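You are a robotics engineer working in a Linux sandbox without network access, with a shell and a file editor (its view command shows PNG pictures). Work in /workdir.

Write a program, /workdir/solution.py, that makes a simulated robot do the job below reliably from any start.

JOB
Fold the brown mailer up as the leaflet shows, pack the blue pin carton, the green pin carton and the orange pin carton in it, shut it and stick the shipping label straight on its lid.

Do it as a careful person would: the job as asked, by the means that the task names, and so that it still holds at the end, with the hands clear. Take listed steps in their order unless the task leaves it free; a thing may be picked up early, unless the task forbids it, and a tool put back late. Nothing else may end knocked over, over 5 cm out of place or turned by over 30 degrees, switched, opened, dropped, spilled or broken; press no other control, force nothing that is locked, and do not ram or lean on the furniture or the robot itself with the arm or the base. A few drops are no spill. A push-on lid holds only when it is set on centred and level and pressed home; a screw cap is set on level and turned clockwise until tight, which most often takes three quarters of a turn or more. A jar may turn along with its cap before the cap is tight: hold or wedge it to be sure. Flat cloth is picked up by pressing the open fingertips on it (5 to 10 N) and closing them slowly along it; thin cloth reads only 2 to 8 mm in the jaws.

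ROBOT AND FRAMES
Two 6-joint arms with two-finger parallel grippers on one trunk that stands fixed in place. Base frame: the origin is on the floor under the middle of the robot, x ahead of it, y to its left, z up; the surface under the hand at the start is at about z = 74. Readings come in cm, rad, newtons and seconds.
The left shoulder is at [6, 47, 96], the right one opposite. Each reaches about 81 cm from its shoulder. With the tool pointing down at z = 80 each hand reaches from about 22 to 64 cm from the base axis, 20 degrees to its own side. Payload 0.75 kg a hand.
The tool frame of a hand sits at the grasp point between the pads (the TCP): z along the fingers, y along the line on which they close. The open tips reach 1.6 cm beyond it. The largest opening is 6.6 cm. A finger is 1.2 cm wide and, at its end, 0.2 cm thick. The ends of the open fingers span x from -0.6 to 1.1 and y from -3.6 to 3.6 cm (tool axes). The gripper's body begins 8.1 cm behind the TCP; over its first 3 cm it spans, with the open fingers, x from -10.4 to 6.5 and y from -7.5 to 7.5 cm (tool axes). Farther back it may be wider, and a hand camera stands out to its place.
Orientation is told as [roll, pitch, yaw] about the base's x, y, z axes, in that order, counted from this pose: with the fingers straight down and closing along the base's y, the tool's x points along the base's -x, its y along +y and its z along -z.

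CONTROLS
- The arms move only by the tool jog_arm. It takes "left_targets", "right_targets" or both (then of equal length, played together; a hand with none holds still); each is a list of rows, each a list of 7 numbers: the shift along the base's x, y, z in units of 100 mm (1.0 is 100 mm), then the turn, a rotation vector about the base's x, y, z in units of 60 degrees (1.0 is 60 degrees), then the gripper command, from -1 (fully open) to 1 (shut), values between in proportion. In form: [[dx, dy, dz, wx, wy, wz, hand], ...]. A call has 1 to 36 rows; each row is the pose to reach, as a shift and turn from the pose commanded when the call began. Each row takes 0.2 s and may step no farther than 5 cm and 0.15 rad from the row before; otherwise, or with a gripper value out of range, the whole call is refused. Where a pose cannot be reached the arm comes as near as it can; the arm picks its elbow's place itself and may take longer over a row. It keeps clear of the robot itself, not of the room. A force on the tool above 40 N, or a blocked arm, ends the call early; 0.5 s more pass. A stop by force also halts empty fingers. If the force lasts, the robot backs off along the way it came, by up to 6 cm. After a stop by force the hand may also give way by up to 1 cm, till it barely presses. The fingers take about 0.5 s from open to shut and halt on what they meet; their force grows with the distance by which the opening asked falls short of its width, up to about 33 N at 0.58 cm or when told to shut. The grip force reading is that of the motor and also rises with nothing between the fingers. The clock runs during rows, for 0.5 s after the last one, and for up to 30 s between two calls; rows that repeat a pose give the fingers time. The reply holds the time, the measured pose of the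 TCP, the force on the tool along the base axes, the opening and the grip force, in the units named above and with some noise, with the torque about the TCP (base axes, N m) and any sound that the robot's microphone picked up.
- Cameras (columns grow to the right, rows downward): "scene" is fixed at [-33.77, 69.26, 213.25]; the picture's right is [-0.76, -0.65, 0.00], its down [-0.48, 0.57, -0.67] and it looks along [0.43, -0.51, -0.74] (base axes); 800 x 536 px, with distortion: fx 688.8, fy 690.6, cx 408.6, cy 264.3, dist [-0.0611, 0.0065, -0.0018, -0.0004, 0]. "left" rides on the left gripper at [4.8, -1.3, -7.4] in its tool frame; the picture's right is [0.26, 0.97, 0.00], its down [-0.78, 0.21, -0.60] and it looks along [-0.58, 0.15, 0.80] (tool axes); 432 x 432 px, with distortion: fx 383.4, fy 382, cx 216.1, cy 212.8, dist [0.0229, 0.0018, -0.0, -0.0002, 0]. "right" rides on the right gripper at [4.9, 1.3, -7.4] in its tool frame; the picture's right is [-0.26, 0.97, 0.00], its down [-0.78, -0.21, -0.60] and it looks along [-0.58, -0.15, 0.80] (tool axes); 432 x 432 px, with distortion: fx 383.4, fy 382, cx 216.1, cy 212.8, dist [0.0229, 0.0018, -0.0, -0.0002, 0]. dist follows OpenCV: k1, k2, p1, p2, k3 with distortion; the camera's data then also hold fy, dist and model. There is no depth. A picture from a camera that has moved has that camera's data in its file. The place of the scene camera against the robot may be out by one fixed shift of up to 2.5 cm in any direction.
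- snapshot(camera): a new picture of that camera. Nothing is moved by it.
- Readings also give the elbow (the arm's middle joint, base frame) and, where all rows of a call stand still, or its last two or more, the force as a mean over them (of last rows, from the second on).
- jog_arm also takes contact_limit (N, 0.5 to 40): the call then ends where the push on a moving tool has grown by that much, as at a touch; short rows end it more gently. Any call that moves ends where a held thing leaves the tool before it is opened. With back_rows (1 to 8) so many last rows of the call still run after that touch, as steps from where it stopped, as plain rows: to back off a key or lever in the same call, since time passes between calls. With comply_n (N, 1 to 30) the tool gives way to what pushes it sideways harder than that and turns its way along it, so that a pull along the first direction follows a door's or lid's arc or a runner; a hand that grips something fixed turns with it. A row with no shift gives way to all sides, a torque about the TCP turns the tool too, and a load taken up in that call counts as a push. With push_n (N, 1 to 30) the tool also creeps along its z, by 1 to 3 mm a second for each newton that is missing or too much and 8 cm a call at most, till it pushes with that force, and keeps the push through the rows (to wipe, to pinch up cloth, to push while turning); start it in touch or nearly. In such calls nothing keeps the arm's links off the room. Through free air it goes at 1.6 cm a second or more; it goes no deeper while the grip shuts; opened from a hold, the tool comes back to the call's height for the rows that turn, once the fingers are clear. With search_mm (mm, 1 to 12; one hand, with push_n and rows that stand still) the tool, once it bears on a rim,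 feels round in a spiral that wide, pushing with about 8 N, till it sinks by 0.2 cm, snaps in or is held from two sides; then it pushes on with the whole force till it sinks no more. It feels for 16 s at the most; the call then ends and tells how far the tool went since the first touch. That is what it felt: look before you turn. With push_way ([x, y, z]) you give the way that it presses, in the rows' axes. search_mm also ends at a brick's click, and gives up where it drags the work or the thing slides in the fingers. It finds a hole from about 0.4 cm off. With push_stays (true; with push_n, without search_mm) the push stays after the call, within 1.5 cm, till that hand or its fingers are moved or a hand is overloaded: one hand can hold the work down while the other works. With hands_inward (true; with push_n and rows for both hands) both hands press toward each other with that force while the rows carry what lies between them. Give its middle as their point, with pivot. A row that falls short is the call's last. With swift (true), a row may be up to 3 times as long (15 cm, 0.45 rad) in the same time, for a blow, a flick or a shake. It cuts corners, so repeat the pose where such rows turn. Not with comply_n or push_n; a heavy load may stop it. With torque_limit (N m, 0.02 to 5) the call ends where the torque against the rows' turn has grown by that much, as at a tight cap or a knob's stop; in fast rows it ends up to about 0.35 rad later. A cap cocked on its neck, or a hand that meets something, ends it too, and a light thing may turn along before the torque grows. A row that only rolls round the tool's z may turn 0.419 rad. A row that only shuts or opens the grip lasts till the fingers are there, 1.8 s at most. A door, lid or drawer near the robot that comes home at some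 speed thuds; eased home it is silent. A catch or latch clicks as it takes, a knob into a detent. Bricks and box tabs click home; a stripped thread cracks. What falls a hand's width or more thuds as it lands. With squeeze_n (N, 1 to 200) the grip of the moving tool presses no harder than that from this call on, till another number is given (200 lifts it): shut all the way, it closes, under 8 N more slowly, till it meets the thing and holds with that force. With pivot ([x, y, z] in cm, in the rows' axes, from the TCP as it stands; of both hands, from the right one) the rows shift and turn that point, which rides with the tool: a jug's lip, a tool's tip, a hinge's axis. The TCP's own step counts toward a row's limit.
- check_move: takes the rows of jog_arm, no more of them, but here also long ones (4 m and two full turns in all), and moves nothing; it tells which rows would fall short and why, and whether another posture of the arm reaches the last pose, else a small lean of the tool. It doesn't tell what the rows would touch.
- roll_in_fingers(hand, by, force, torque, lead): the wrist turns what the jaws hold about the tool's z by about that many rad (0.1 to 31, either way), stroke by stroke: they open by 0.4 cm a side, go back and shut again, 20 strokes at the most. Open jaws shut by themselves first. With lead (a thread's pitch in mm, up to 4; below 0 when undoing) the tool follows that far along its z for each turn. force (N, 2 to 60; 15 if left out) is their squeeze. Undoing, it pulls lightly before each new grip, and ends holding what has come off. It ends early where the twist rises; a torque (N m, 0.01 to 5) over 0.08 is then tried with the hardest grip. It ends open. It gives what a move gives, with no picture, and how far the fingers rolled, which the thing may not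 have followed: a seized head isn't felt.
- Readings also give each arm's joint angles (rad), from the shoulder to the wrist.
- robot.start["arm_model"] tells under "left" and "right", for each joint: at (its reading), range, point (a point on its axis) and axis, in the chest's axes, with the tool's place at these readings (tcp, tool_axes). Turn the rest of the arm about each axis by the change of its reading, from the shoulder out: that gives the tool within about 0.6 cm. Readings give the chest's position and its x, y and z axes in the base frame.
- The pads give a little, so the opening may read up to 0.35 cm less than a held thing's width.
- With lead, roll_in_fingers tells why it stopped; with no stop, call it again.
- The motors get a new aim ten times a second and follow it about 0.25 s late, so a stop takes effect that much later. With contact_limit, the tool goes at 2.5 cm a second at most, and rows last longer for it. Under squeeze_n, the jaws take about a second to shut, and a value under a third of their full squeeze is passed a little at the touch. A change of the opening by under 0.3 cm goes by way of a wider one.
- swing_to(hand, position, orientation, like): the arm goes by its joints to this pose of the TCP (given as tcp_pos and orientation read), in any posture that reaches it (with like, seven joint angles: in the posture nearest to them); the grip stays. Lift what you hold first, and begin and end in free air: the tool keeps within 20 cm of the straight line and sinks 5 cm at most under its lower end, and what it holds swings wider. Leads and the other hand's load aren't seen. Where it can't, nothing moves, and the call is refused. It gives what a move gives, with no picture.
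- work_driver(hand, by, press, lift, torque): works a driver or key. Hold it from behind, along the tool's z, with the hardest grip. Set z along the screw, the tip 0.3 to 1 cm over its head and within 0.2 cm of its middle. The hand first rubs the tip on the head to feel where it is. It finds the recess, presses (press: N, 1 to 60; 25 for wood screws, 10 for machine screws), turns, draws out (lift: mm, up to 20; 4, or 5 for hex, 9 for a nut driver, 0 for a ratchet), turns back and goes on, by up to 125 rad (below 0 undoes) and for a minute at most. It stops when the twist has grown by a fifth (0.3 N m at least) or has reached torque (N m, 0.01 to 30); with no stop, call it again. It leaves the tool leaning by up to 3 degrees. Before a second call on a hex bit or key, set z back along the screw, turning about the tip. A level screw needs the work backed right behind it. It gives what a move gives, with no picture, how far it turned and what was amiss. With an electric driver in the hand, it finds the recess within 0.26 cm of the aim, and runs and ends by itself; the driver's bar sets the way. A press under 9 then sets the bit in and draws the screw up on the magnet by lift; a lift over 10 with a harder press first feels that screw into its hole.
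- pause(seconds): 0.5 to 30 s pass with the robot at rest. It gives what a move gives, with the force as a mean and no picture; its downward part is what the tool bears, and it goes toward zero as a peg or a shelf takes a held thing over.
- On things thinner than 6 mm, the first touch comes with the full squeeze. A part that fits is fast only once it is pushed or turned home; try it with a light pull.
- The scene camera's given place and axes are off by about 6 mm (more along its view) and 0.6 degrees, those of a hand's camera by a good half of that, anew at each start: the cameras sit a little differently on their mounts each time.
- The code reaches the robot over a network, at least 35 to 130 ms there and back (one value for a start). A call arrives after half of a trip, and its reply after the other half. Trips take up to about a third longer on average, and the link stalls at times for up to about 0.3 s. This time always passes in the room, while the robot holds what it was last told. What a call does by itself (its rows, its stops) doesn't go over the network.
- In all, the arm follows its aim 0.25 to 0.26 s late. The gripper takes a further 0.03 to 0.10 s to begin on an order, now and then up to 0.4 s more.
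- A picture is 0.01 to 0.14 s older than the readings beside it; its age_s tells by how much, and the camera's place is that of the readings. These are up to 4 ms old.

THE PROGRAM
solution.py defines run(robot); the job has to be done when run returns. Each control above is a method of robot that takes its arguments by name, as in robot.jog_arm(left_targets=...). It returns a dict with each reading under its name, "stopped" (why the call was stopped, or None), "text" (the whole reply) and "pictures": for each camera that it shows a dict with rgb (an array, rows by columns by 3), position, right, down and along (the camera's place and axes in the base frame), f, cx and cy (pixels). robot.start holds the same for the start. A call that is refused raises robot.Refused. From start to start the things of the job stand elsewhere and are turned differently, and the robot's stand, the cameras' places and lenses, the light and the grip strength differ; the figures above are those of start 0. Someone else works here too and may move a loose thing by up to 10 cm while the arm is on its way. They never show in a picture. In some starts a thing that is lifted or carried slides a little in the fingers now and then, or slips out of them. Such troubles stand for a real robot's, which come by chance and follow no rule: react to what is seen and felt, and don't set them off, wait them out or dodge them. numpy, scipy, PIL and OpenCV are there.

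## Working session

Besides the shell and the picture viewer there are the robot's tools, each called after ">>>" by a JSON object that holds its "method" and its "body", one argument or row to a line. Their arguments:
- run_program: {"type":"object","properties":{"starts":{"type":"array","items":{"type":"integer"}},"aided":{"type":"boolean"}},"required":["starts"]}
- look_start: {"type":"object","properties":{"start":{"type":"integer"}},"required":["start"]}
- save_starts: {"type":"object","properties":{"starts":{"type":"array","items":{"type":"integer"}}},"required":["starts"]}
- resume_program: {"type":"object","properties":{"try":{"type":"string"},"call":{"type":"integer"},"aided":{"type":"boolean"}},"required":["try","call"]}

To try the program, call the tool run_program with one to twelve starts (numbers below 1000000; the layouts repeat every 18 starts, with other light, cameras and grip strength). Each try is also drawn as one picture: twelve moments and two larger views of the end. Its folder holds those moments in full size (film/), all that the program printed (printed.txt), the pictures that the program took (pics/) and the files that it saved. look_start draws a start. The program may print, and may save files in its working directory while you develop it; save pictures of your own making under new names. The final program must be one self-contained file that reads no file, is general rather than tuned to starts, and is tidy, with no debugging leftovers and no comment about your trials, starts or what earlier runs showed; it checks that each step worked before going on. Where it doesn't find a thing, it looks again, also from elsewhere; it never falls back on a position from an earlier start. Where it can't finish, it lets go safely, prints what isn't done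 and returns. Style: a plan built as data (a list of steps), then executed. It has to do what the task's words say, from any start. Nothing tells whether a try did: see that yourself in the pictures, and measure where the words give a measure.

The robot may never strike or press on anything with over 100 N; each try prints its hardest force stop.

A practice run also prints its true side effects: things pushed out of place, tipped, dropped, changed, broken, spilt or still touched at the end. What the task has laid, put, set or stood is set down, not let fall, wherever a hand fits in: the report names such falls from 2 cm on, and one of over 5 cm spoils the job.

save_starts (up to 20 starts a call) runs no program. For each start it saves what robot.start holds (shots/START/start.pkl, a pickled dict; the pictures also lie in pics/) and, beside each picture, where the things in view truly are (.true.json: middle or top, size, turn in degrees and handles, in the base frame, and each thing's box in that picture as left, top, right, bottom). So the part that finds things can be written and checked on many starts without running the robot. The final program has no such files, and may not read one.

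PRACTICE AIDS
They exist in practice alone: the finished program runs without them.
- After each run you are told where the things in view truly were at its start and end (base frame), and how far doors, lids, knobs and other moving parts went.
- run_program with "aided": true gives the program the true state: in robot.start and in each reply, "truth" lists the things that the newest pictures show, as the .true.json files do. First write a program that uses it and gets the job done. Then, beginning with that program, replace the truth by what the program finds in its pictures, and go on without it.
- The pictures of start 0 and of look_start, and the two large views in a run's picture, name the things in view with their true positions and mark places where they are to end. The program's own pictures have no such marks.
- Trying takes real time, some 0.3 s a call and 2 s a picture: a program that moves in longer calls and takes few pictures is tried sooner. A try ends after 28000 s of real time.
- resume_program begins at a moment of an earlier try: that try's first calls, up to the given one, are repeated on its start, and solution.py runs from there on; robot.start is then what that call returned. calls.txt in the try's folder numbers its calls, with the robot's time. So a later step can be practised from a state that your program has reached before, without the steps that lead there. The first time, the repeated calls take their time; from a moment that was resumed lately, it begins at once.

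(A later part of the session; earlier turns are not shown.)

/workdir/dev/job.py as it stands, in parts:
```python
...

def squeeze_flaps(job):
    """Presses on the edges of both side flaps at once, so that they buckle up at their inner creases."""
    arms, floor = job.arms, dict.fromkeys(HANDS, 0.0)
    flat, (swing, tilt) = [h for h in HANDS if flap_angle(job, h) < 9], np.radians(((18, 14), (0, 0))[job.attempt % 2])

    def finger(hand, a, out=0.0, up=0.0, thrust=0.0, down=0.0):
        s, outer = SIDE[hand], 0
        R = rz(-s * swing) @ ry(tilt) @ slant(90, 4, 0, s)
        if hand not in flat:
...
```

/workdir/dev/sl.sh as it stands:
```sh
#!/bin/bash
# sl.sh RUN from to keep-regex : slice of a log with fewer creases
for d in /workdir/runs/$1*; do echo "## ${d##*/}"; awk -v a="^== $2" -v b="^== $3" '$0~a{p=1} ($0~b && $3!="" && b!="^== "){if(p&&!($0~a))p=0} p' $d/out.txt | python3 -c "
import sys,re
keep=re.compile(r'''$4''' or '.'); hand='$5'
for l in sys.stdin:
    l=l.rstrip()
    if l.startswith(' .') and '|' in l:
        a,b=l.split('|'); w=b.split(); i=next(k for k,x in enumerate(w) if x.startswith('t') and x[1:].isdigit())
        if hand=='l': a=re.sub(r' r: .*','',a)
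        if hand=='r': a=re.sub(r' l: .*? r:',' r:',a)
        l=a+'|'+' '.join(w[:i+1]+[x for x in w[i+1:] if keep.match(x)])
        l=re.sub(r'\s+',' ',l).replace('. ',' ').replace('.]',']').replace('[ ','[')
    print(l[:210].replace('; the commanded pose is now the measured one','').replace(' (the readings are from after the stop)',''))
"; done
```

```bash
cd /workdir/dev; for s in 38 30 19 28 31 32; do echo "## $s"; grep -E "squeeze_flaps:(343|349|355|358)|^== squeeze" ../runs/091_start$s/out.txt | head -$([ $s -lt 31 -o $s = 38 ] && echo 16 || echo 6) | sed -E 's/ +/ /g; s/\[ /[/g; s/\. / /g; s/\.\]/]/g; s/ w6.[0-9]+//g; s/squeeze_flaps//; s/ t0//' | cut -c1-170; done
```

```text
## 38
==  call 61 t 71.2
 .[70] :343 l: e[0.1 0.3 -0.1] F[-2 13 5] r: e[-0.2 0.1 -0 ] F[3 -6 2] | [32.3 12.2] y-2 
 .[72] :349 l: e[-0 0.1 -0.2] F[-0 18 1] r: e[-0.2 -0.3 -0.8] F[0 -18 -2] | [32.3 12.1] y-2 Lt=5 Li=6 Rt=3 Ri=3
 .[74] :355 l: e[-0.5 -1.4 -0.1] F[-1 3 1] r: e[-0.8 0.3 -1 ] F[-3 -8 2] | [32.1 13.6] y-3 Lt=13 Li=63 Rt=13 Ri=22
 .[75] :358 l: e[0 0.1 -0.1] F[-0 -1 -3] r: e[0.1 0.2 -0.3] F[1 1 -1] | [32.4 8.9] y-1 Li=28 Ri=4
== + call 100 t 116.4
 .[108] :343 l: e[-0.4 -0.1 -0.3] F[-0 9 3] r: e[-0.3 0.1 -0.1] F[3 -8 4] | [32.7 11.2] y0 Li=27 Ri=5
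 .[110] :349 l: e[-0.2 -0.2 -0.1] F[0 15 9] r: e[-0.2 0.2 -0.4] F[1 -16 0] | [32.8 11.2] y-1 Li=29 Rt=2 Ri=11
 .[112] :355 l: e[-1.1 -1.3 -0.5] F[-1 2 -2] r: e[-2 1.4 -0.8] F[-2 -3 0] | [32 13.7] y-3 Lo=4 Lt=11 Li=61 Ro=8 Rt=10 Ri=17
 .[113] :358 l: e[-0.1 0.2 -0 ] F[-1 -0 -2] r: e[-0.1 -0.2 -0.4] F[0 -0 -2] | [32.9 12.1] y-1 Li=29 Ri=6
== ++ call 124 t 148.9
 .[132] :343 l: e[-0.4 -0.5 -0.2] F[-0 4 3] r: e[0.1 -0.4 -0.1] F[1 -12 10] | [33 11.8] y-1 Li=30 Rt=-2 Ri=4
 .[134] :349 l: e[-0.6 -1.8 -0.1] F[-2 4 2] r: e[-1.9 2.7 -0.3] F[0 -2 -2] | [32.5 14.7] y-4 Lt=11 Li=64 Rt=2 Ri=8
 .[136] :358 l: e[-0.1 0.1 0 ] F[-0 0 -2] r: e[0.3 0 -0.2] F[2 2 -2] | [32.8 13.2] y-3 Li=34 Ri=7
== +++ call 161 t 194.4
 .[163] :343 l: e[-0.4 -0.6 -0.2] F[0 1 2] r: e[-1 1.1 -0.1] F[2 1 -1] | [32.1 13.1] y-1 Lt=4 Li=47 Ri=5
## 30
==  call 66 t 76.2
 .[72] :343 l: e[-0.1 0 -0 ] F[-1 11 4] r: e[-0.1 -0.4 -0.1] F[-1 -12 8] | [32.4 2.7] y-3 
 .[74] :349 l: e[-0.1 0.2 -0.3] F[2 19 -1] r: e[-0.2 -0.3 -0.6] F[-2 -19 -1] | [32.3 2.7] y-3 Lt=4 Li=5 Rt=4 Ri=4
 .[76] :355 l: e[-0.3 -0.3 -0.3] F[0 5 2] r: e[-0.3 -0.3 -0.6] F[-1 -7 -0] | [32.3 3.3] y-4 Lt=12 Li=48 Rt=10 Ri=31
 .[77] :358 l: e[0.1 0.2 -0.2] F[-0 -0 -2] r: e[0 -0.1 -0.4] F[0 -0 -3] | [32.7 3.2] y-4 Li=31 Ri=11
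== + call 88 t 102.2
 .[90] :343 l: e[-0.5 -1 -0.1] F[-1 2 0] r: e[-0 0.3 0.2] F[1 -6 8] | [32.9 3.8] y-4 Lt=4 Li=44 Rt=-3 Ri=6
 .[92] :349 l: e[-0.9 -2.3 0.1] F[-2 3 2] r: e[-1 2.4 0.3] F[-2 -5 1] | [32.7 5.5] y-5 Lt=9 Li=64 Rt=-2 Ri=8
 .[94] :358 l: e[-0 0.1 -0.2] F[-1 -0 -1] r: e[0 -0.2 -0.1] F[-0 -1 -3] | [32.7 3.2] y-4 Li=33 Ri=8
== ++ call 105 t 133.7
 .[111] :343 l: e[-0.5 -0.9 -0.2] F[-0 2 2] r: e[-0.2 -0.2 -0 ] F[-0 -10 8] | [32.8 3.3] y-4 Lt=3 Li=41 Rt=-2 Ri=7
 .[113] :349 l: e[-1.1 -2.2 0 ] F[-2 3 2] r: e[-1 2.3 0.1] F[-0 -2 -2] | [32.7 5.2] y-6 Lo=2 Lt=9 Li=65 Rt=2 Ri=14
 .[115] :358 l: e[0.1 0.1 -0.2] F[-1 -0 -2] r: e[0.1 -0.1 -0.2] F[-1 -0 -2] | [33 3.8] y-5 Li=33 Ri=13
== +++ call 137 t 172.4
 .[139] :343 l: e[-0.4 -0.8 -0.2] F[2 0 -0] r: e[-0.7 0.7 -0 ] F[-1 -3 0] | [32.3 5 ] y-3 Lt=3 Li=46 Ri=8
 .[141] :349 l: e[-1 -1.9 -0.1] F[-1 3 3] r: e[-1.1 2.6 0.4] F[-2 -4 2] | [32.2 6.8] y-3 Lt=9 Li=64 Ri=10
## 19
==  call 69 t 75.2
 .[77] :343 l: e[-0.1 0.5 -0 ] F[-0 12 4] r: e[-0.2 0.3 -0.1] F[1 -7 2] | [32.3 4.4] y-3 
 .[79] :349 l: e[-0.1 0.1 -0.3] F[0 19 -0] r: e[-0.1 -0.2 -0.5] F[0 -18 -2] | [32.3 4.3] y-3 Lt=5 Li=6 Rt=4 Ri=5
 .[81] :355 l: e[-0.3 0 -0.4] F[-1 5 1] r: e[-0.1 -0.5 -0.7] F[0 -7 2] | [32.3 4.6] y-3 Lt=11 Li=40 Rt=10 Ri=30
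 .[82] :358 l: e[-0 0.1 -0.2] F[0 1 -1] r: e[0 -0.1 -0.3] F[-0 -0 -2] | [32.3 3.1] y-2 Li=22 Ri=10
== + call 106 t 117.3
 .[108] :343 l: e[-0.2 -0.1 -0.1] F[1 8 4] r: e[-0.2 0.2 -0.1] F[-0 -10 1] | [32 4.6] y0 Li=21 Ri=10
 .[110] :349 l: e[-0.2 -0.2 -0.1] F[-1 19 7] r: e[-0.2 0.1 -0.1] F[-2 -20 4] | [32 4.6] y0 Li=22 Ri=10
 .[112] :355 l: e[-1.2 -1.4 -0.5] F[-0 2 -2] r: e[-1.6 1.3 -0.9] F[0 -4 -2] | [31.3 7 ] y-1 Lo=6 Lt=12 Li=58 Ro=2 Rt=8 Ri=23
 .[113] :358 l: e[-0.1 0.1 -0.1] F[-1 0 -3] r: e[0.1 -0.2 -0.3] F[-1 1 -2] | [32.3 5.5] y0 Li=27 Ri=12
== ++ call 124 t 151.1
 .[126] :343 l: e[-0.2 -0.1 -0.3] F[2 8 4] r: e[-0.2 0.2 -0.1] F[2 -8 2] | [32.3 5.6] y0 Li=28 Ri=12
 .[128] :349 l: e[-0.2 -0.3 -0.1] F[-1 16 7] r: e[-0.1 0.2 -0.1] F[-0 -19 2] | [32.3 5.6] y0 Li=30 Ri=12
 .[130] :355 l: e[-1.3 -1.4 -0.7] F[-1 1 -3] r: e[-1.7 1.3 -1 ] F[2 -1 -2] | [31.6 8 ] y-2 Lo=6 Lt=12 Li=58 Ro=3 Rt=7 Ri=22
 .[131] :358 l: e[-0 0 -0.1] F[-1 0 -2] r: e[0.1 -0.2 -0.2] F[0 0 -2] | [32.5 5.8] y-1 Li=28 Ri=12
== +++ call 155 t 198.2
## 28
==  call 85 t 94.8
 .[93] :343 l: e[-0 0.3 -0.1] F[-2 12 6] r: e[-0.2 0 -0.1] F[1 -9 6] | [32.4 4.1] y1 
 .[95] :349 l: e[-0 0.2 -0.4] F[-2 19 -1] r: e[-0.2 -0.2 -0.6] F[1 -18 -2] | [32.4 4.1] y1 Lt=4 Li=5 Rt=4 Ri=4
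 .[97] :355 l: e[-0.6 -1.4 -0.3] F[-2 2 3] r: e[-1.3 1 -0.9] F[-2 -4 0] | [32 6.4] y-1 Lt=14 Li=68 Ro=2 Rt=12 Ri=21
 .[98] :358 l: e[0.2 0 -0.2] F[0 -0 -2] r: e[0.1 -0.1 -0.3] F[-1 0 -3] | [32.5 4 ] y0 Li=35 Ri=6
== + call 109 t 123.9
 .[117] :343 l: e[-0.4 -1 -0.3] F[1 -0 0] r: e[-0.8 1.3 -0 ] F[0 -2 -1] | [32.2 5.5] y-1 Lt=5 Li=52 Ri=5
 .[119] :349 l: e[-1 -1.7 -0.3] F[-2 3 2] r: e[-1.2 2.9 0.3] F[-0 -1 -2] | [32 7.2] y-1 Lo=5 Lt=8 Li=62 Ro=3 Rt=2 Ri=9
 .[121] :358 l: e[0.1 0.1 0.1] F[0 0 -2] r: e[0.1 -0 -0.3] F[-0 -0 -2] | [32.4 5.9] y-1 Lt=2 Li=35 Ri=7
== ++ call 146 t 168.3
 .[148] :343 l: e[-0.4 -0.9 -0.2] F[2 1 1] r: e[-0.5 1.1 0.2] F[1 -3 -0] | [32.3 5.8] y-1 Lt=5 Li=50 Ri=4
 .[150] :349 l: e[-1 -1.7 -0.2] F[1 1 0] r: e[-1.1 2.8 0.4] F[-1 -2 1] | [32 7.6] y-2 Lo=5 Lt=8 Li=62 Ri=6
 .[152] :358 l: e[-0 0.1 -0.3] F[-0 0 -2] r: e[0.1 -0.2 0.1] F[0 1 -3] | [32.3 6 ] y-1 Lt=2 Li=35 Ri=5
== +++ call 175 t 213.4
 .[182] :343 l: e[-0.4 -0.9 -0.3] F[1 0 1] r: e[-0.8 0.9 0 ] F[-2 -4 5] | [32.2 5.5] y-2 Lt=4 Li=48 Ri=4
 .[184] :349 l: e[-1.1 -1.7 -0.2] F[-1 3 2] r: e[-1.3 2.8 0.3] F[-0 -3 -2] | [32.1 7.4] y-2 Lo=4 Lt=8 Li=62 Ro=3 Rt=2 Ri=8
## 31
==  call 52 t 54.1
 .[61] :343 l: e[-0.1 -0.2 -0 ] F[-1 9 4] r: e[0.1 -0.5 -0 ] F[2 -10 6] | [31.7 8.7] y1 
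 .[63] :349 l: e[-0 0.1 -0.2] F[-2 19 0] r: e[0 -0.2 -0.6] F[1 -17 -1] | [31.6 8.7] y1 Lt=5 Li=6 Rt=3 Ri=4
 .[65] :355 l: e[-0 0.2 -0.2] F[-2 14 10] r: e[-0.1 -1.2 -1.2] F[-2 -19 8] | [31.6 8.6] y1 Lt=7 Li=40 Rt=11 Ri=24
 .[66] :355 l: e[-0.4 0.2 -0.6] F[-3 5 4] r: e[-0.5 -0.3 -1.2] F[-3 -5 2] | [31.5 7 ] y1 Lt=11 Li=52 Ro=2 Rt=11 Ri=78
 .[67] :358 l: e[0 -0 -0] F[-1 0 -3] r: e[-0 -0.1 -0.3] F[-0 1 -2] | [31.9 11 ] y0 Li=22 Ri=37
## 32
==  call 72 t 79.8
 .[80] :343 l: e[0.1 0.1 -0.1] F[-0 12 3] r: e[-0.1 -0.1 -0 ] F[1 -10 6] | [32.4 4.1] y0 
 .[82] :349 l: e[-0 0.1 -0.4] F[-1 19 -0] r: e[-0.2 -0.2 -0.5] F[-0 -18 -1] | [32.3 4.1] y0 Lt=4 Li=5 Rt=4 Ri=5
 .[84] :355 l: e[-0.2 -0.6 -0.2] F[-0 8 9] r: e[-0.3 0.2 -0.6] F[0 -10 6] | [32.3 4.2] y0 Lt=7 Li=51 Rt=9 Ri=41
 .[85] :355 l: e[-0.4 0.1 -0.8] F[-4 3 2] r: e[-0.5 -0.4 -1 ] F[-4 -6 4] | [32.1 4.4] y0 Lt=12 Li=70 Rt=11 Ri=64
 .[86] :358 l: e[0 0 -0.1] F[-0 0 -3] r: e[0 -0.1 -0.3] F[-0 1 -2] | [32.5 4.3] y0 Li=33 Ri=29
```

```bash
cd /workdir/dev; for d in 088_start18 088_start20 088_start21 088_start23 088_start24 088_start26 088_start27 088_start29 088_start30 091_start22 091_start25 091_start33 091_start34 091_start35 091_start41; do echo "## $d"; grep -E "squeeze_flaps:" ../runs/$d/out.txt | tail -n +3 | grep -E "Li=[0-9]{2}" | head -7 | sed -E 's/ +/ /g; s/\[ /[/g; s/\. / /g; s/\.\]/]/g; s/ w6.[0-9]+//g; s/squeeze_flaps//; s/ t0//' | cut -c1-150; done; grep TRIAL ../runs/090_start22/out.txt | cut -c1-150
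```

```text
## 088_start18
 .[102] :352 l: e[-0.2 0.4 -0.4] F[1 16 9] r: e[-0.3 -0.4 -0.5] F[-1 -16 8] | [31.6 1.5] y0 Lt=8 Li=36 Rt=8 Ri=35
 .[103] :352 l: e[-0.1 0.8 -0.4] F[-4 9 16] r: e[-0.2 -0.3 -0.3] F[-3 -7 14] | [31.6 1.5] y0 Li=71 Ri=75
 .[104] :355 l: e[-0.1 0 -0.1] F[-1 0 -3] r: e[-0.1 -0 -0.3] F[-1 0 -3] | [31.6 1.5] y0 Li=33 Ri=35
## 088_start20
 .[83] :352 l: e[-0.1 0 -0.1] F[0 13 9] r: e[-0.5 -0.6 -1 ] F[-3 -17 9] | [32.3 12.1] y-5 Lt=7 Li=39 Rt=12 Ri=25
 .[84] :352 l: e[0 0.4 -0.3] F[-3 6 13] r: e[-0.4 -0.4 -0.3] F[-4 -8 12] | [32.3 12.1] y-5 Li=73 Ri=71
 .[85] :355 l: e[0 0 -0.1] F[-1 -0 -3] r: e[-0.1 -0.3 -0.1] F[1 -1 -2] | [32.3 12.2] y-5 Li=34 Ri=33
## 088_start21
 .[93] :352 l: e[-0.3 0.1 -0.3] F[-1 14 7] r: e[-0.3 -0.7 -1 ] F[-1 -17 8] | [31.6 6.8] y2 Lt=9 Li=37 Rt=11 Ri=27
 .[94] :352 l: e[-0.2 0.7 -0.5] F[-3 8 13] r: e[-0.4 -0.6 -0.4] F[-5 -8 14] | [31.6 6.8] y2 Li=71 Ri=72
 .[95] :355 l: e[0 0.3 -0 ] F[-0 1 -2] r: e[0.2 -0.2 -0.3] F[-1 -1 -3] | [31.6 7.2] y2 Li=33 Ri=34
## 088_start23
 .[88] :352 l: e[-0.1 -0.1 -0.1] F[-0 10 6] r: e[-0.4 -0.3 -0.6] F[-1 -14 8] | [32 8.5] y1 Lt=11 Li=36 Rt=13 Ri=28
 .[89] :352 l: e[-0.1 0.6 -0.3] F[-3 6 8] r: e[-0.2 -0.9 -0.6] F[-5 -9 12] | [32 8.6] y1 Lt=8 Li=64 Rt=4 Ri=63
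 .[90] :355 l: e[0.5 0.3 0.3] F[-0 0 -4] r: e[0.3 -0.4 -0.1] F[0 -0 -2] | [32.1 8.8] y1 Li=29 Ri=28
## 088_start24
 .[84] :352 l: e[-0.3 0.2 -0.4] F[-0 13 8] r: e[-0.3 -0.4 -0.7] F[1 -13 7] | [32.4 4.5] y0 Lt=9 Li=35 Rt=11 Ri=30
 .[85] :352 l: e[-0.2 0.7 -0.4] F[-2 8 13] r: e[-0.2 -0.5 -0.4] F[-4 -8 12] | [32.4 4.6] y0 Li=71 Rt=2 Ri=71
 .[86] :355 l: e[-0.1 0.1 -0.1] F[-0 0 -2] r: e[-0.1 -0.1 -0.2] F[0 -1 -2] | [32.4 4.7] y0 Li=33 Ri=33
## 088_start26
 .[110] :352 l: e[-0.3 -0.2 -0.2] F[1 11 7] r: e[-0.2 -0.2 -0.3] F[1 -12 7] | [32.2 2.2] y2 Lt=10 Li=36 Rt=10 Ri=34
 .[111] :352 l: e[-0.2 0.3 -0.4] F[-2 7 9] r: e[-0.1 -0.6 -0.3] F[-4 -8 14] | [32.2 2.2] y2 Lt=4 Li=69 Ri=71
 .[112] :355 l: e[0 0 0.1] F[-0 -0 -2] r: e[0 -0.2 0 ] F[-0 -0 -2] | [32.2 2.3] y1 Li=32 Ri=33
## 088_start27
 .[62] :352 l: e[-0.1 0.2 -0.2] F[2 12 8] r: e[-0.2 -0.4 -0.6] F[0 -15 8] | [31.6 0.7] y-3 Lt=9 Li=36 Rt=10 Ri=32
 .[63] :352 l: e[-0.1 0.6 -0.3] F[-3 8 12] r: e[-0.1 -0.5 -0.4] F[-3 -8 14] | [31.6 0.7] y-3 Lt=3 Li=71 Ri=72
 .[64] :355 l: e[0.1 0.2 -0.1] F[0 0 -2] r: e[-0 -0.1 -0.1] F[-0 0 -2] | [31.6 0.7] y-3 Li=33 Ri=33
## 088_start29
 .[114] :352 l: e[-0.1 -0.1 -0.1] F[-1 12 7] r: e[-0.3 -0.5 -0.9] F[-1 -17 9] | [32.1 7.8] y-1 Lt=10 Li=37 Rt=11 Ri=29
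 .[115] :352 l: e[-0.1 0.6 -0.3] F[-3 6 10] r: e[-0.2 -0.4 -0.5] F[-3 -8 13] | [32.1 7.8] y-1 Lt=6 Li=67 Rt=2 Ri=71
 .[116] :355 l: e[0.1 0.2 0.2] F[0 0 -2] r: e[-0 -0 -0] F[-0 1 -2] | [32.1 8.2] y-1 Li=31 Ri=33
## 088_start30
 .[75] :352 l: e[-0.1 0.3 -0.3] F[3 14 9] r: e[-0.3 -0.4 -0.5] F[-1 -15 9] | [32.4 -0.2] y-2 Lt=8 Li=38 Rt=8 Ri=35
 .[76] :352 l: e[0 0.5 -0.3] F[-3 8 15] r: e[-0.2 -0.6 -0.3] F[-4 -9 16] | [32.4 -0.2] y-2 Li=74 Ri=73
 .[77] :355 l: e[0.2 0.3 -0.2] F[-1 0 -3] r: e[-0 -0.1 -0.3] F[-1 0 -3] | [32.4 -0.2] y-2 Li=34 Ri=34
## 091_start22
 .[84] :355 l: e[-0.3 -0.5 -0.2] F[1 8 7] r: e[-0.3 0.5 -0.2] F[1 -8 6] | [32.9 4.4] y-2 Lt=8 Li=48 Rt=9 Ri=48
 .[85] :355 l: e[-0.5 0.2 -0.8] F[-4 5 2] r: e[-0.4 -0.2 -0.8] F[-3 -4 1] | [32.7 4.4] y-2 Lt=12 Li=67 Rt=12 Ri=67
 .[86] :358 l: e[-0.1 0.2 -0.2] F[-0 0 -2] r: e[0.2 -0.1 -0.1] F[0 0 -2] | [33.1 4.4] y-2 Li=31 Ri=31
## 091_start25
 .[78] :355 l: e[-0.2 0.4 -0.5] F[-3 12 6] r: e[-0.1 -0.6 -0.7] F[-2 -12 5] | [32.3 3.6] y1 Lt=9 Li=36 Rt=9 Ri=33
 .[79] :355 l: e[-0.6 0.2 -0.9] F[-4 4 1] r: e[-0.6 -0.4 -1.1] F[-4 -5 2] | [32.4 3.6] y1 Lo=5 Lt=12 Li=61 Ro=4 Rt=12 Ri=60
 .[80] :358 l: e[0.1 0.1 -0.2] F[-0 0 -3] r: e[0.1 -0 -0.2] F[-0 -0 -2] | [32.7 3.5] y1 Li=27 Ri=27
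## 091_start33
 .[70] :355 l: e[-0.2 0.7 -0.6] F[0 17 9] r: e[-0.2 -0.8 -0.7] F[-3 -18 9] | [32.2 3 ] y-4 Lt=8 Li=35 Rt=8 Ri=34
 .[71] :355 l: e[-0.2 0.7 -0.4] F[-4 9 13] r: e[-0.3 -0.3 -0.8] F[-2 -5 3] | [32.1 2.5] y-4 Lt=3 Li=67 Rt=9 Ri=74
 .[72] :358 l: e[-0.1 0.1 -0.3] F[-1 0 -2] r: e[0 -0.1 -0.2] F[0 0 -2] | [32.7 4.8] y-4 Li=31 Ri=34
## 091_start34
 .[70] :355 l: e[-0.4 -0.5 -0.2] F[0 9 7] r: e[-0.3 -0.1 -0.7] F[-1 -11 9] | [32.3 3.4] y-1 Lt=8 Li=49 Rt=9 Ri=39
 .[71] :355 l: e[-0.6 0.2 -0.8] F[-3 4 0] r: e[-0.5 -0.4 -1.1] F[-3 -5 2] | [32.2 3.4] y-1 Lt=12 Li=67 Ro=3 Rt=12 Ri=61
 .[72] :358 l: e[0 0.1 -0.1] F[1 -0 -2] r: e[0 -0.1 -0.3] F[-0 -1 -2] | [32.7 3.5] y-1 Li=31 Ri=27
## 091_start35
 .[64] :355 l: e[-0.1 0.2 0.1] F[-1 13 9] r: e[-0 -1.1 -1.1] F[-1 -18 8] | [31 8.4] y4 Lt=6 Li=43 Rt=11 Ri=26
 .[65] :355 l: e[-0.3 0.4 -0.5] F[-3 5 2] r: e[-0.4 -0.4 -1.2] F[-3 -6 2] | [31 6.8] y4 Lt=11 Li=53 Rt=11 Ri=79
 .[66] :358 l: e[-0 0.1 0 ] F[0 0 -3] r: e[-0 -0.3 -0.4] F[-0 1 -2] | [31.2 11.2] y2 Li=23 Ri=37
## 091_start41
 .[73] :355 l: e[-0.1 0.3 -0.3] F[-1 15 8] r: e[-0 -0.8 -1 ] F[-1 -17 8] | [32.3 7.6] y2 Lt=9 Li=36 Rt=11 Ri=28
 .[74] :355 l: e[-0 0.4 -0.3] F[-3 6 12] r: e[-0.2 -0.3 -0.9] F[-2 -6 4] | [32.3 7.3] y2 Lt=3 Li=70 Rt=8 Ri=71
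 .[75] :358 l: e[-0.1 0 -0.1] F[0 -0 -2] r: e[0.1 0 -0.2] F[0 -0 -3] | [32.2 9.2] y2 Li=32 Ri=33
TRIAL F OK [[0.4, 0.2], [0.29, 0.07], 19, (26, 24), [9.6, 4.9], [15.1, 13.6], [20.7, 19.6], [26.8, 25.0], np.float64(0.0)]
TRIAL H OK [[0.5, -0.3], [0.43, 0.21], 22, (23, 24), [9.3, 7.9], [14.0, 13.3], [20.9, 19.0], [25.7, 24.1], np.float64(0.0)]
TRIAL J OK [[0.0, 0.0], [0.27, 0.07], 20, (16, 11), [9.9, 9.6], [15.1, 15.2], [20.8, 21.3], [26.7, 26.8], np.float64(0.0)]
TRIAL I OK [[0.1, 0.2], [0.27, 0.09], 20, (25, 25), [9.0, 9.3], [14.8, 14.7], [20.6, 19.9], [26.2, 25.5], np.float64(0.0)]
TRIAL E OK [[0.6, 0.2], [0.43, 0.23], 21, (19, 22), [9.7, 7.7], [16.3, 13.8], [29.6, 19.6], [37.5, 24.3], np.float64(0.3)]
TRIAL A slip12 [[7.0, 0.2], [0.3, 0.08], 20, (20, 14), [22.8, 4.4], np.float64(0.0)]
TRIAL F slip24 [[6.9, 0.1], [0.22, 0.01], 19, (26, 22), [16.9, 10.9], [23.2, 16.2], [66.1, 21.3], np.float64(2.1)]
TRIAL H OK [[14.7, 0.3], [0.44, 0.17], 21, (22, 22), [24.4, 8.9], [32.0, 14.5], [38.3, 20.4], [45.1, 25.6], np.float64(0.2)]
TRIAL J slip12 [[13.9, 0.3], [0.23, -0.03], 16, (16, 13), [67.1, 11.3], np.float64(0.0)]
TRIAL I slip12 [[14.0, 0.3], [0.27, 0.01], 16, (25, 22), [61.4, 10.6], np.float64(0.0)]
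TRIAL E slip12 [[13.4, 0.4], [0.4, 0.24], 23, (19, 16), [67.3, 11.7], np.float64(0.0)]
TRIAL A slip12 [[13.7, 0.4], [0.28, 0.14], 3, (10, 10), [32.4, 1.4], np.float64(0.0)]
TRIAL F slip12 [[13.2, 0.4], [0.19, -0.02], 16, (24, 24), [66.6, 11.5], np.float64(0.0)]
TRIAL H OK [[13.7, 0.3], [0.45, 0.17], 20, (22, 21), [24.8, 11.0], [30.6, 17.0], [38.8, 23.6], [43.6, 28.2], np.float64(0.2)]
TRIAL J slip12 [[13.1, 1.3], [0.22, -0.02], 16, (17, 12), [62.1, 12.5], np.float64(0.0)]
TRIAL I slip18 [[14.3, 1.2], [0.28, -0.01], 16, (22, 26), [33.8, 11.5], [64.0, 16.2], np.float64(2.2)]
TRIAL E slip12 [[14.1, 1.3], [0.38, 0.19], 20, (20, 17), [68.6, 11.0], np.float64(0.0)]
TRIAL A slip12 [[14.4, 1.4], [0.34, 0.09], 3, (14, 16), [32.3, 4.3], np.float64(0.0)]
```

```bash
cd /workdir/dev; ./sl.sh 091_start25 fold_tuck "" 'tuck|lid|back' l | head -16 | cut -c1-190;  ./sl.sh 091_start41 fold_wings take_label 'tuck|lid|back|front|[LR]w' | head -24 | cut -c1-190
```

```text
## 091_start25
== fold_tuck call 274 t 459.8
LOOK 22 [276] l ok=True flaw=0.011 m=125 sh=0.83 e[0.32 0.  ] y-0.3 front=86-0 Lfe=90-8 Rfe=90-7 Rt=79-6
 .[277] fold_tuck:720 l: e[-0.4 -0.3 -0.3] F[-4 1 0] w4.96 |[37.8 2.5] y1 t0 back~86
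 .[278] fold_tuck:721 l: e[-0.1 0 -0.1] F[-3 3 0] w0.19 |[37.8 2.5] y1 t0 back=86 lid=-2
 .[279] fold_tuck:723 l: e[0.2 0.1 0.5] F[-4 6 11] w0.19 |[37.8 2.5] y1 t0 back=91 lid=33 tuck=6
 .[280] fold_tuck:724 l: e[-0.4 -0.2 -0.2] F[-5 1 3] w0.19 |[38 2.2] y0 t0 back=90 lid=-14
 .[281] fold_tuck:725 l: e[-0.3 -0.3 0.5] F[-4 0 6] w0.19 |[39 2.2] y-3 t0 back=89 lid=2 tuck=111
 .[282] fold_tuck:726 l: e[0.2 -0.2 -0 ] F[3 -2 -4] w4.0 |[39 2.2] y-3 t0 back~89 tuck=56
LOOK 23 [285] lr ok=True flaw=0.022 m=346 sh=0.81 e[0.35 0.04] y0.3 Lfe=90-9 Rfe=90-8 Rt=80-7
fold tuck: the tuck crease stands at 2 degrees
 .[286] recover:928 l: e[0 0 -0] F[-0 0 1] w6.6|[39 2.2] y-3 t0 back~89 tuck~56
 .[287] recover:929 l: e[-0 -0 -0.1] F[-1 0 -2] w6.6|[39 2.2] y-3 t0 back~89 tuck=56
LOOK 24 [290] lr ok=True flaw=0.030 m=222 sh=0.76 e[0.32 0.09] y0.3 Lfe=90-8 Lt=80-4 Rfe=90-10 Rt=80-9
== fold_tuck+ call 290 t 487.4
LOOK 25 [292] l ok=True flaw=0.045 m=101 sh=0.72 e[ 0.3  -0.13] y0.2 Lfe=90-10 Rfe=90-10 Rt=80-10
## 091_start41
== fold_wings call 304 t 520.1
 .[305] fold_wings:762 l: e[0.1 -0 -0 ] F[-3 1 1] w0.45 r: e[0.5 -0.1 0.2] F[-3 -1 0] w0.31 |[40.3 1.4] y-3 t0 front~84 back~87 tuck~57 Lw=32 Rw=33
 .[306] fold_wings:763 l: e[0.3 0.4 -0.3] F[3 1 -2] w2.63 r: e[0.5 -0.4 -0.1] F[4 -0 -2] w2.63 |[40.2 1.3] y-2 t0 front~84 back~87 lid=-2 tuck=57 Lw=130 Rw=135
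 .[307] fold_wings:764 l: e[0.2 0.4 -0.3] F[3 1 -0] w0.53 r: e[0.4 -0.2 -0.1] F[3 1 0] w0.59 |[40 1.2] y-2 t0 front~84 back~87 tuck=56 Lw=172 Rw=172
 .[308] fold_wings:766 l: e[-0 -0 0.1] F[-4 2 1] w3.58 r: e[0.4 -0.2 0.2] F[-4 -1 2] w3.53 |[40 1.2] y-2 t0 front~84 back~87 tuck=56 Lw=107 Rw=114
 .[309] fold_wings:770 l: e[0.4 0.2 0.3] F[3 -0 0] w3.47 r: e[0.7 -0.1 0.4] F[3 2 -0] w3.53 |[40 1.2] y-2 t0 front~84 back~87 tuck~56 Lw=105 Rw=115
 .[310] fold_wings:771 l: e[-0.2 -0 -0.2] F[-0 -0 -2] w1.54 r: e[0.5 -0.2 -0 ] F[-1 0 -3] w1.51 |[40 1.2] y-2 t0 front~84 back~87 tuck~56 Lw=95 Rw=95
LOOK 27 [313] lr ok=False flaw=0.134 m=442 sh=0.89 e[-0.59  0.32] y-0.1 Lfe=90-11 Lt=80-5 Rfe=90-11 Rt=80-10
LOOK 28 [316] lrlr ok=False flaw=0.098 m=920 sh=0.86 e[-0.62  0.34] y-0.2 Lfe=90-11 Rfe=90-11 Rt=80-7
LOOK 29 [316] lrlr ok=True flaw=0.098 m=919 sh=0.86 e[-0.62  0.34] y-0.2 Lfe=90-11 Rfe=90-11 Rt=80-7
== shut_lid call 316 t 544.2
 .[317] shut_lid:793 l: e[-0.1 0.1 -0.1] F[-4 3 -2] w6.55 r: e[0.5 -0 0.2] F[3 3 0] w6.61 |[40 1.2] y-2 t0 front~84 back=91 lid=22 tuck=56 Lw=95 Rw=95
 .[318] shut_lid:795 l: e[-0.8 -0.5 0.3] F[-4 4 4] w3.81 |[40 1.2] y-2 t0 front=84 back=91 lid=48 tuck=107 Lw=95 Rw=95
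 .[319] shut_lid:796 l: e[-0.5 -0.5 0.3] F[0 -2 4] w3.64 |[40 1.2] y-2 t0 front=84 back=91 lid=63 tuck=112 Lw=95 Rw=95
   ! 320 ['stopped in row 5 (left hand): the held thing left the tool']
 .[321] shut_lid:797 l: e[0 -0.4 0.9] F[-3 4 2] w3.81 |[40 1.2] y-2 t0 front=83 back=91 lid=64 tuck=101 Lw=95 Rw=94
 .[322] shut_lid:800 l: e[-0.5 -0.2 -0.1] F[-1 2 15] w0.92 |[40 1.2] y-2 t0 front=83 back=91 lid=91 tuck=88 Lw=94 Rw~94
 .[323] shut_lid:801 l: e[-0.1 -0.3 0.2] F[1 0 -2] w0.98 |[40 1.2] y-2 t0 front=83 back=91 lid=91 tuck=88 Lw=94 Rw~94
LOOK 30 [326] lr ok=True flaw=0.019 m=387 sh=0.85 e[-0.52  0.38] y-0.0 Lfe=90-11 Lt=80-5 Rbe=90-5 Rfe=90-12 Rt=80-8
shut lid: the mailer does not look shut
 .[327] recover:928 l: e[-0.1 -0.2 -0 ] F[0 -0 0] w6.55 r: e[0 -0 0] F[-1 -0 -0] w6.61 |[40 1.2] y-2 t0 front~83 back~91 lid=91 tuck~88 Lw=94 Rw=94
 .[328] recover:929 l: e[-0.1 -0.3 0.5] F[-3 3 -3] w6.55 r: e[-0.1 -0.1 -0.1] F[-4 -4 -2] w6.61 |[40 1.2] y-2 t0 front~83 back~91 lid=91 tuck~88 Lw=94 Rw=94
LOOK 31 [331] lr ok=True flaw=0.018 m=402 sh=0.87 e[-0.5   0.38] y-0.0 Lfe=90-10 Lt=80-6 Rbe=90-5 Rfe=90-12 Rt=80-9
```

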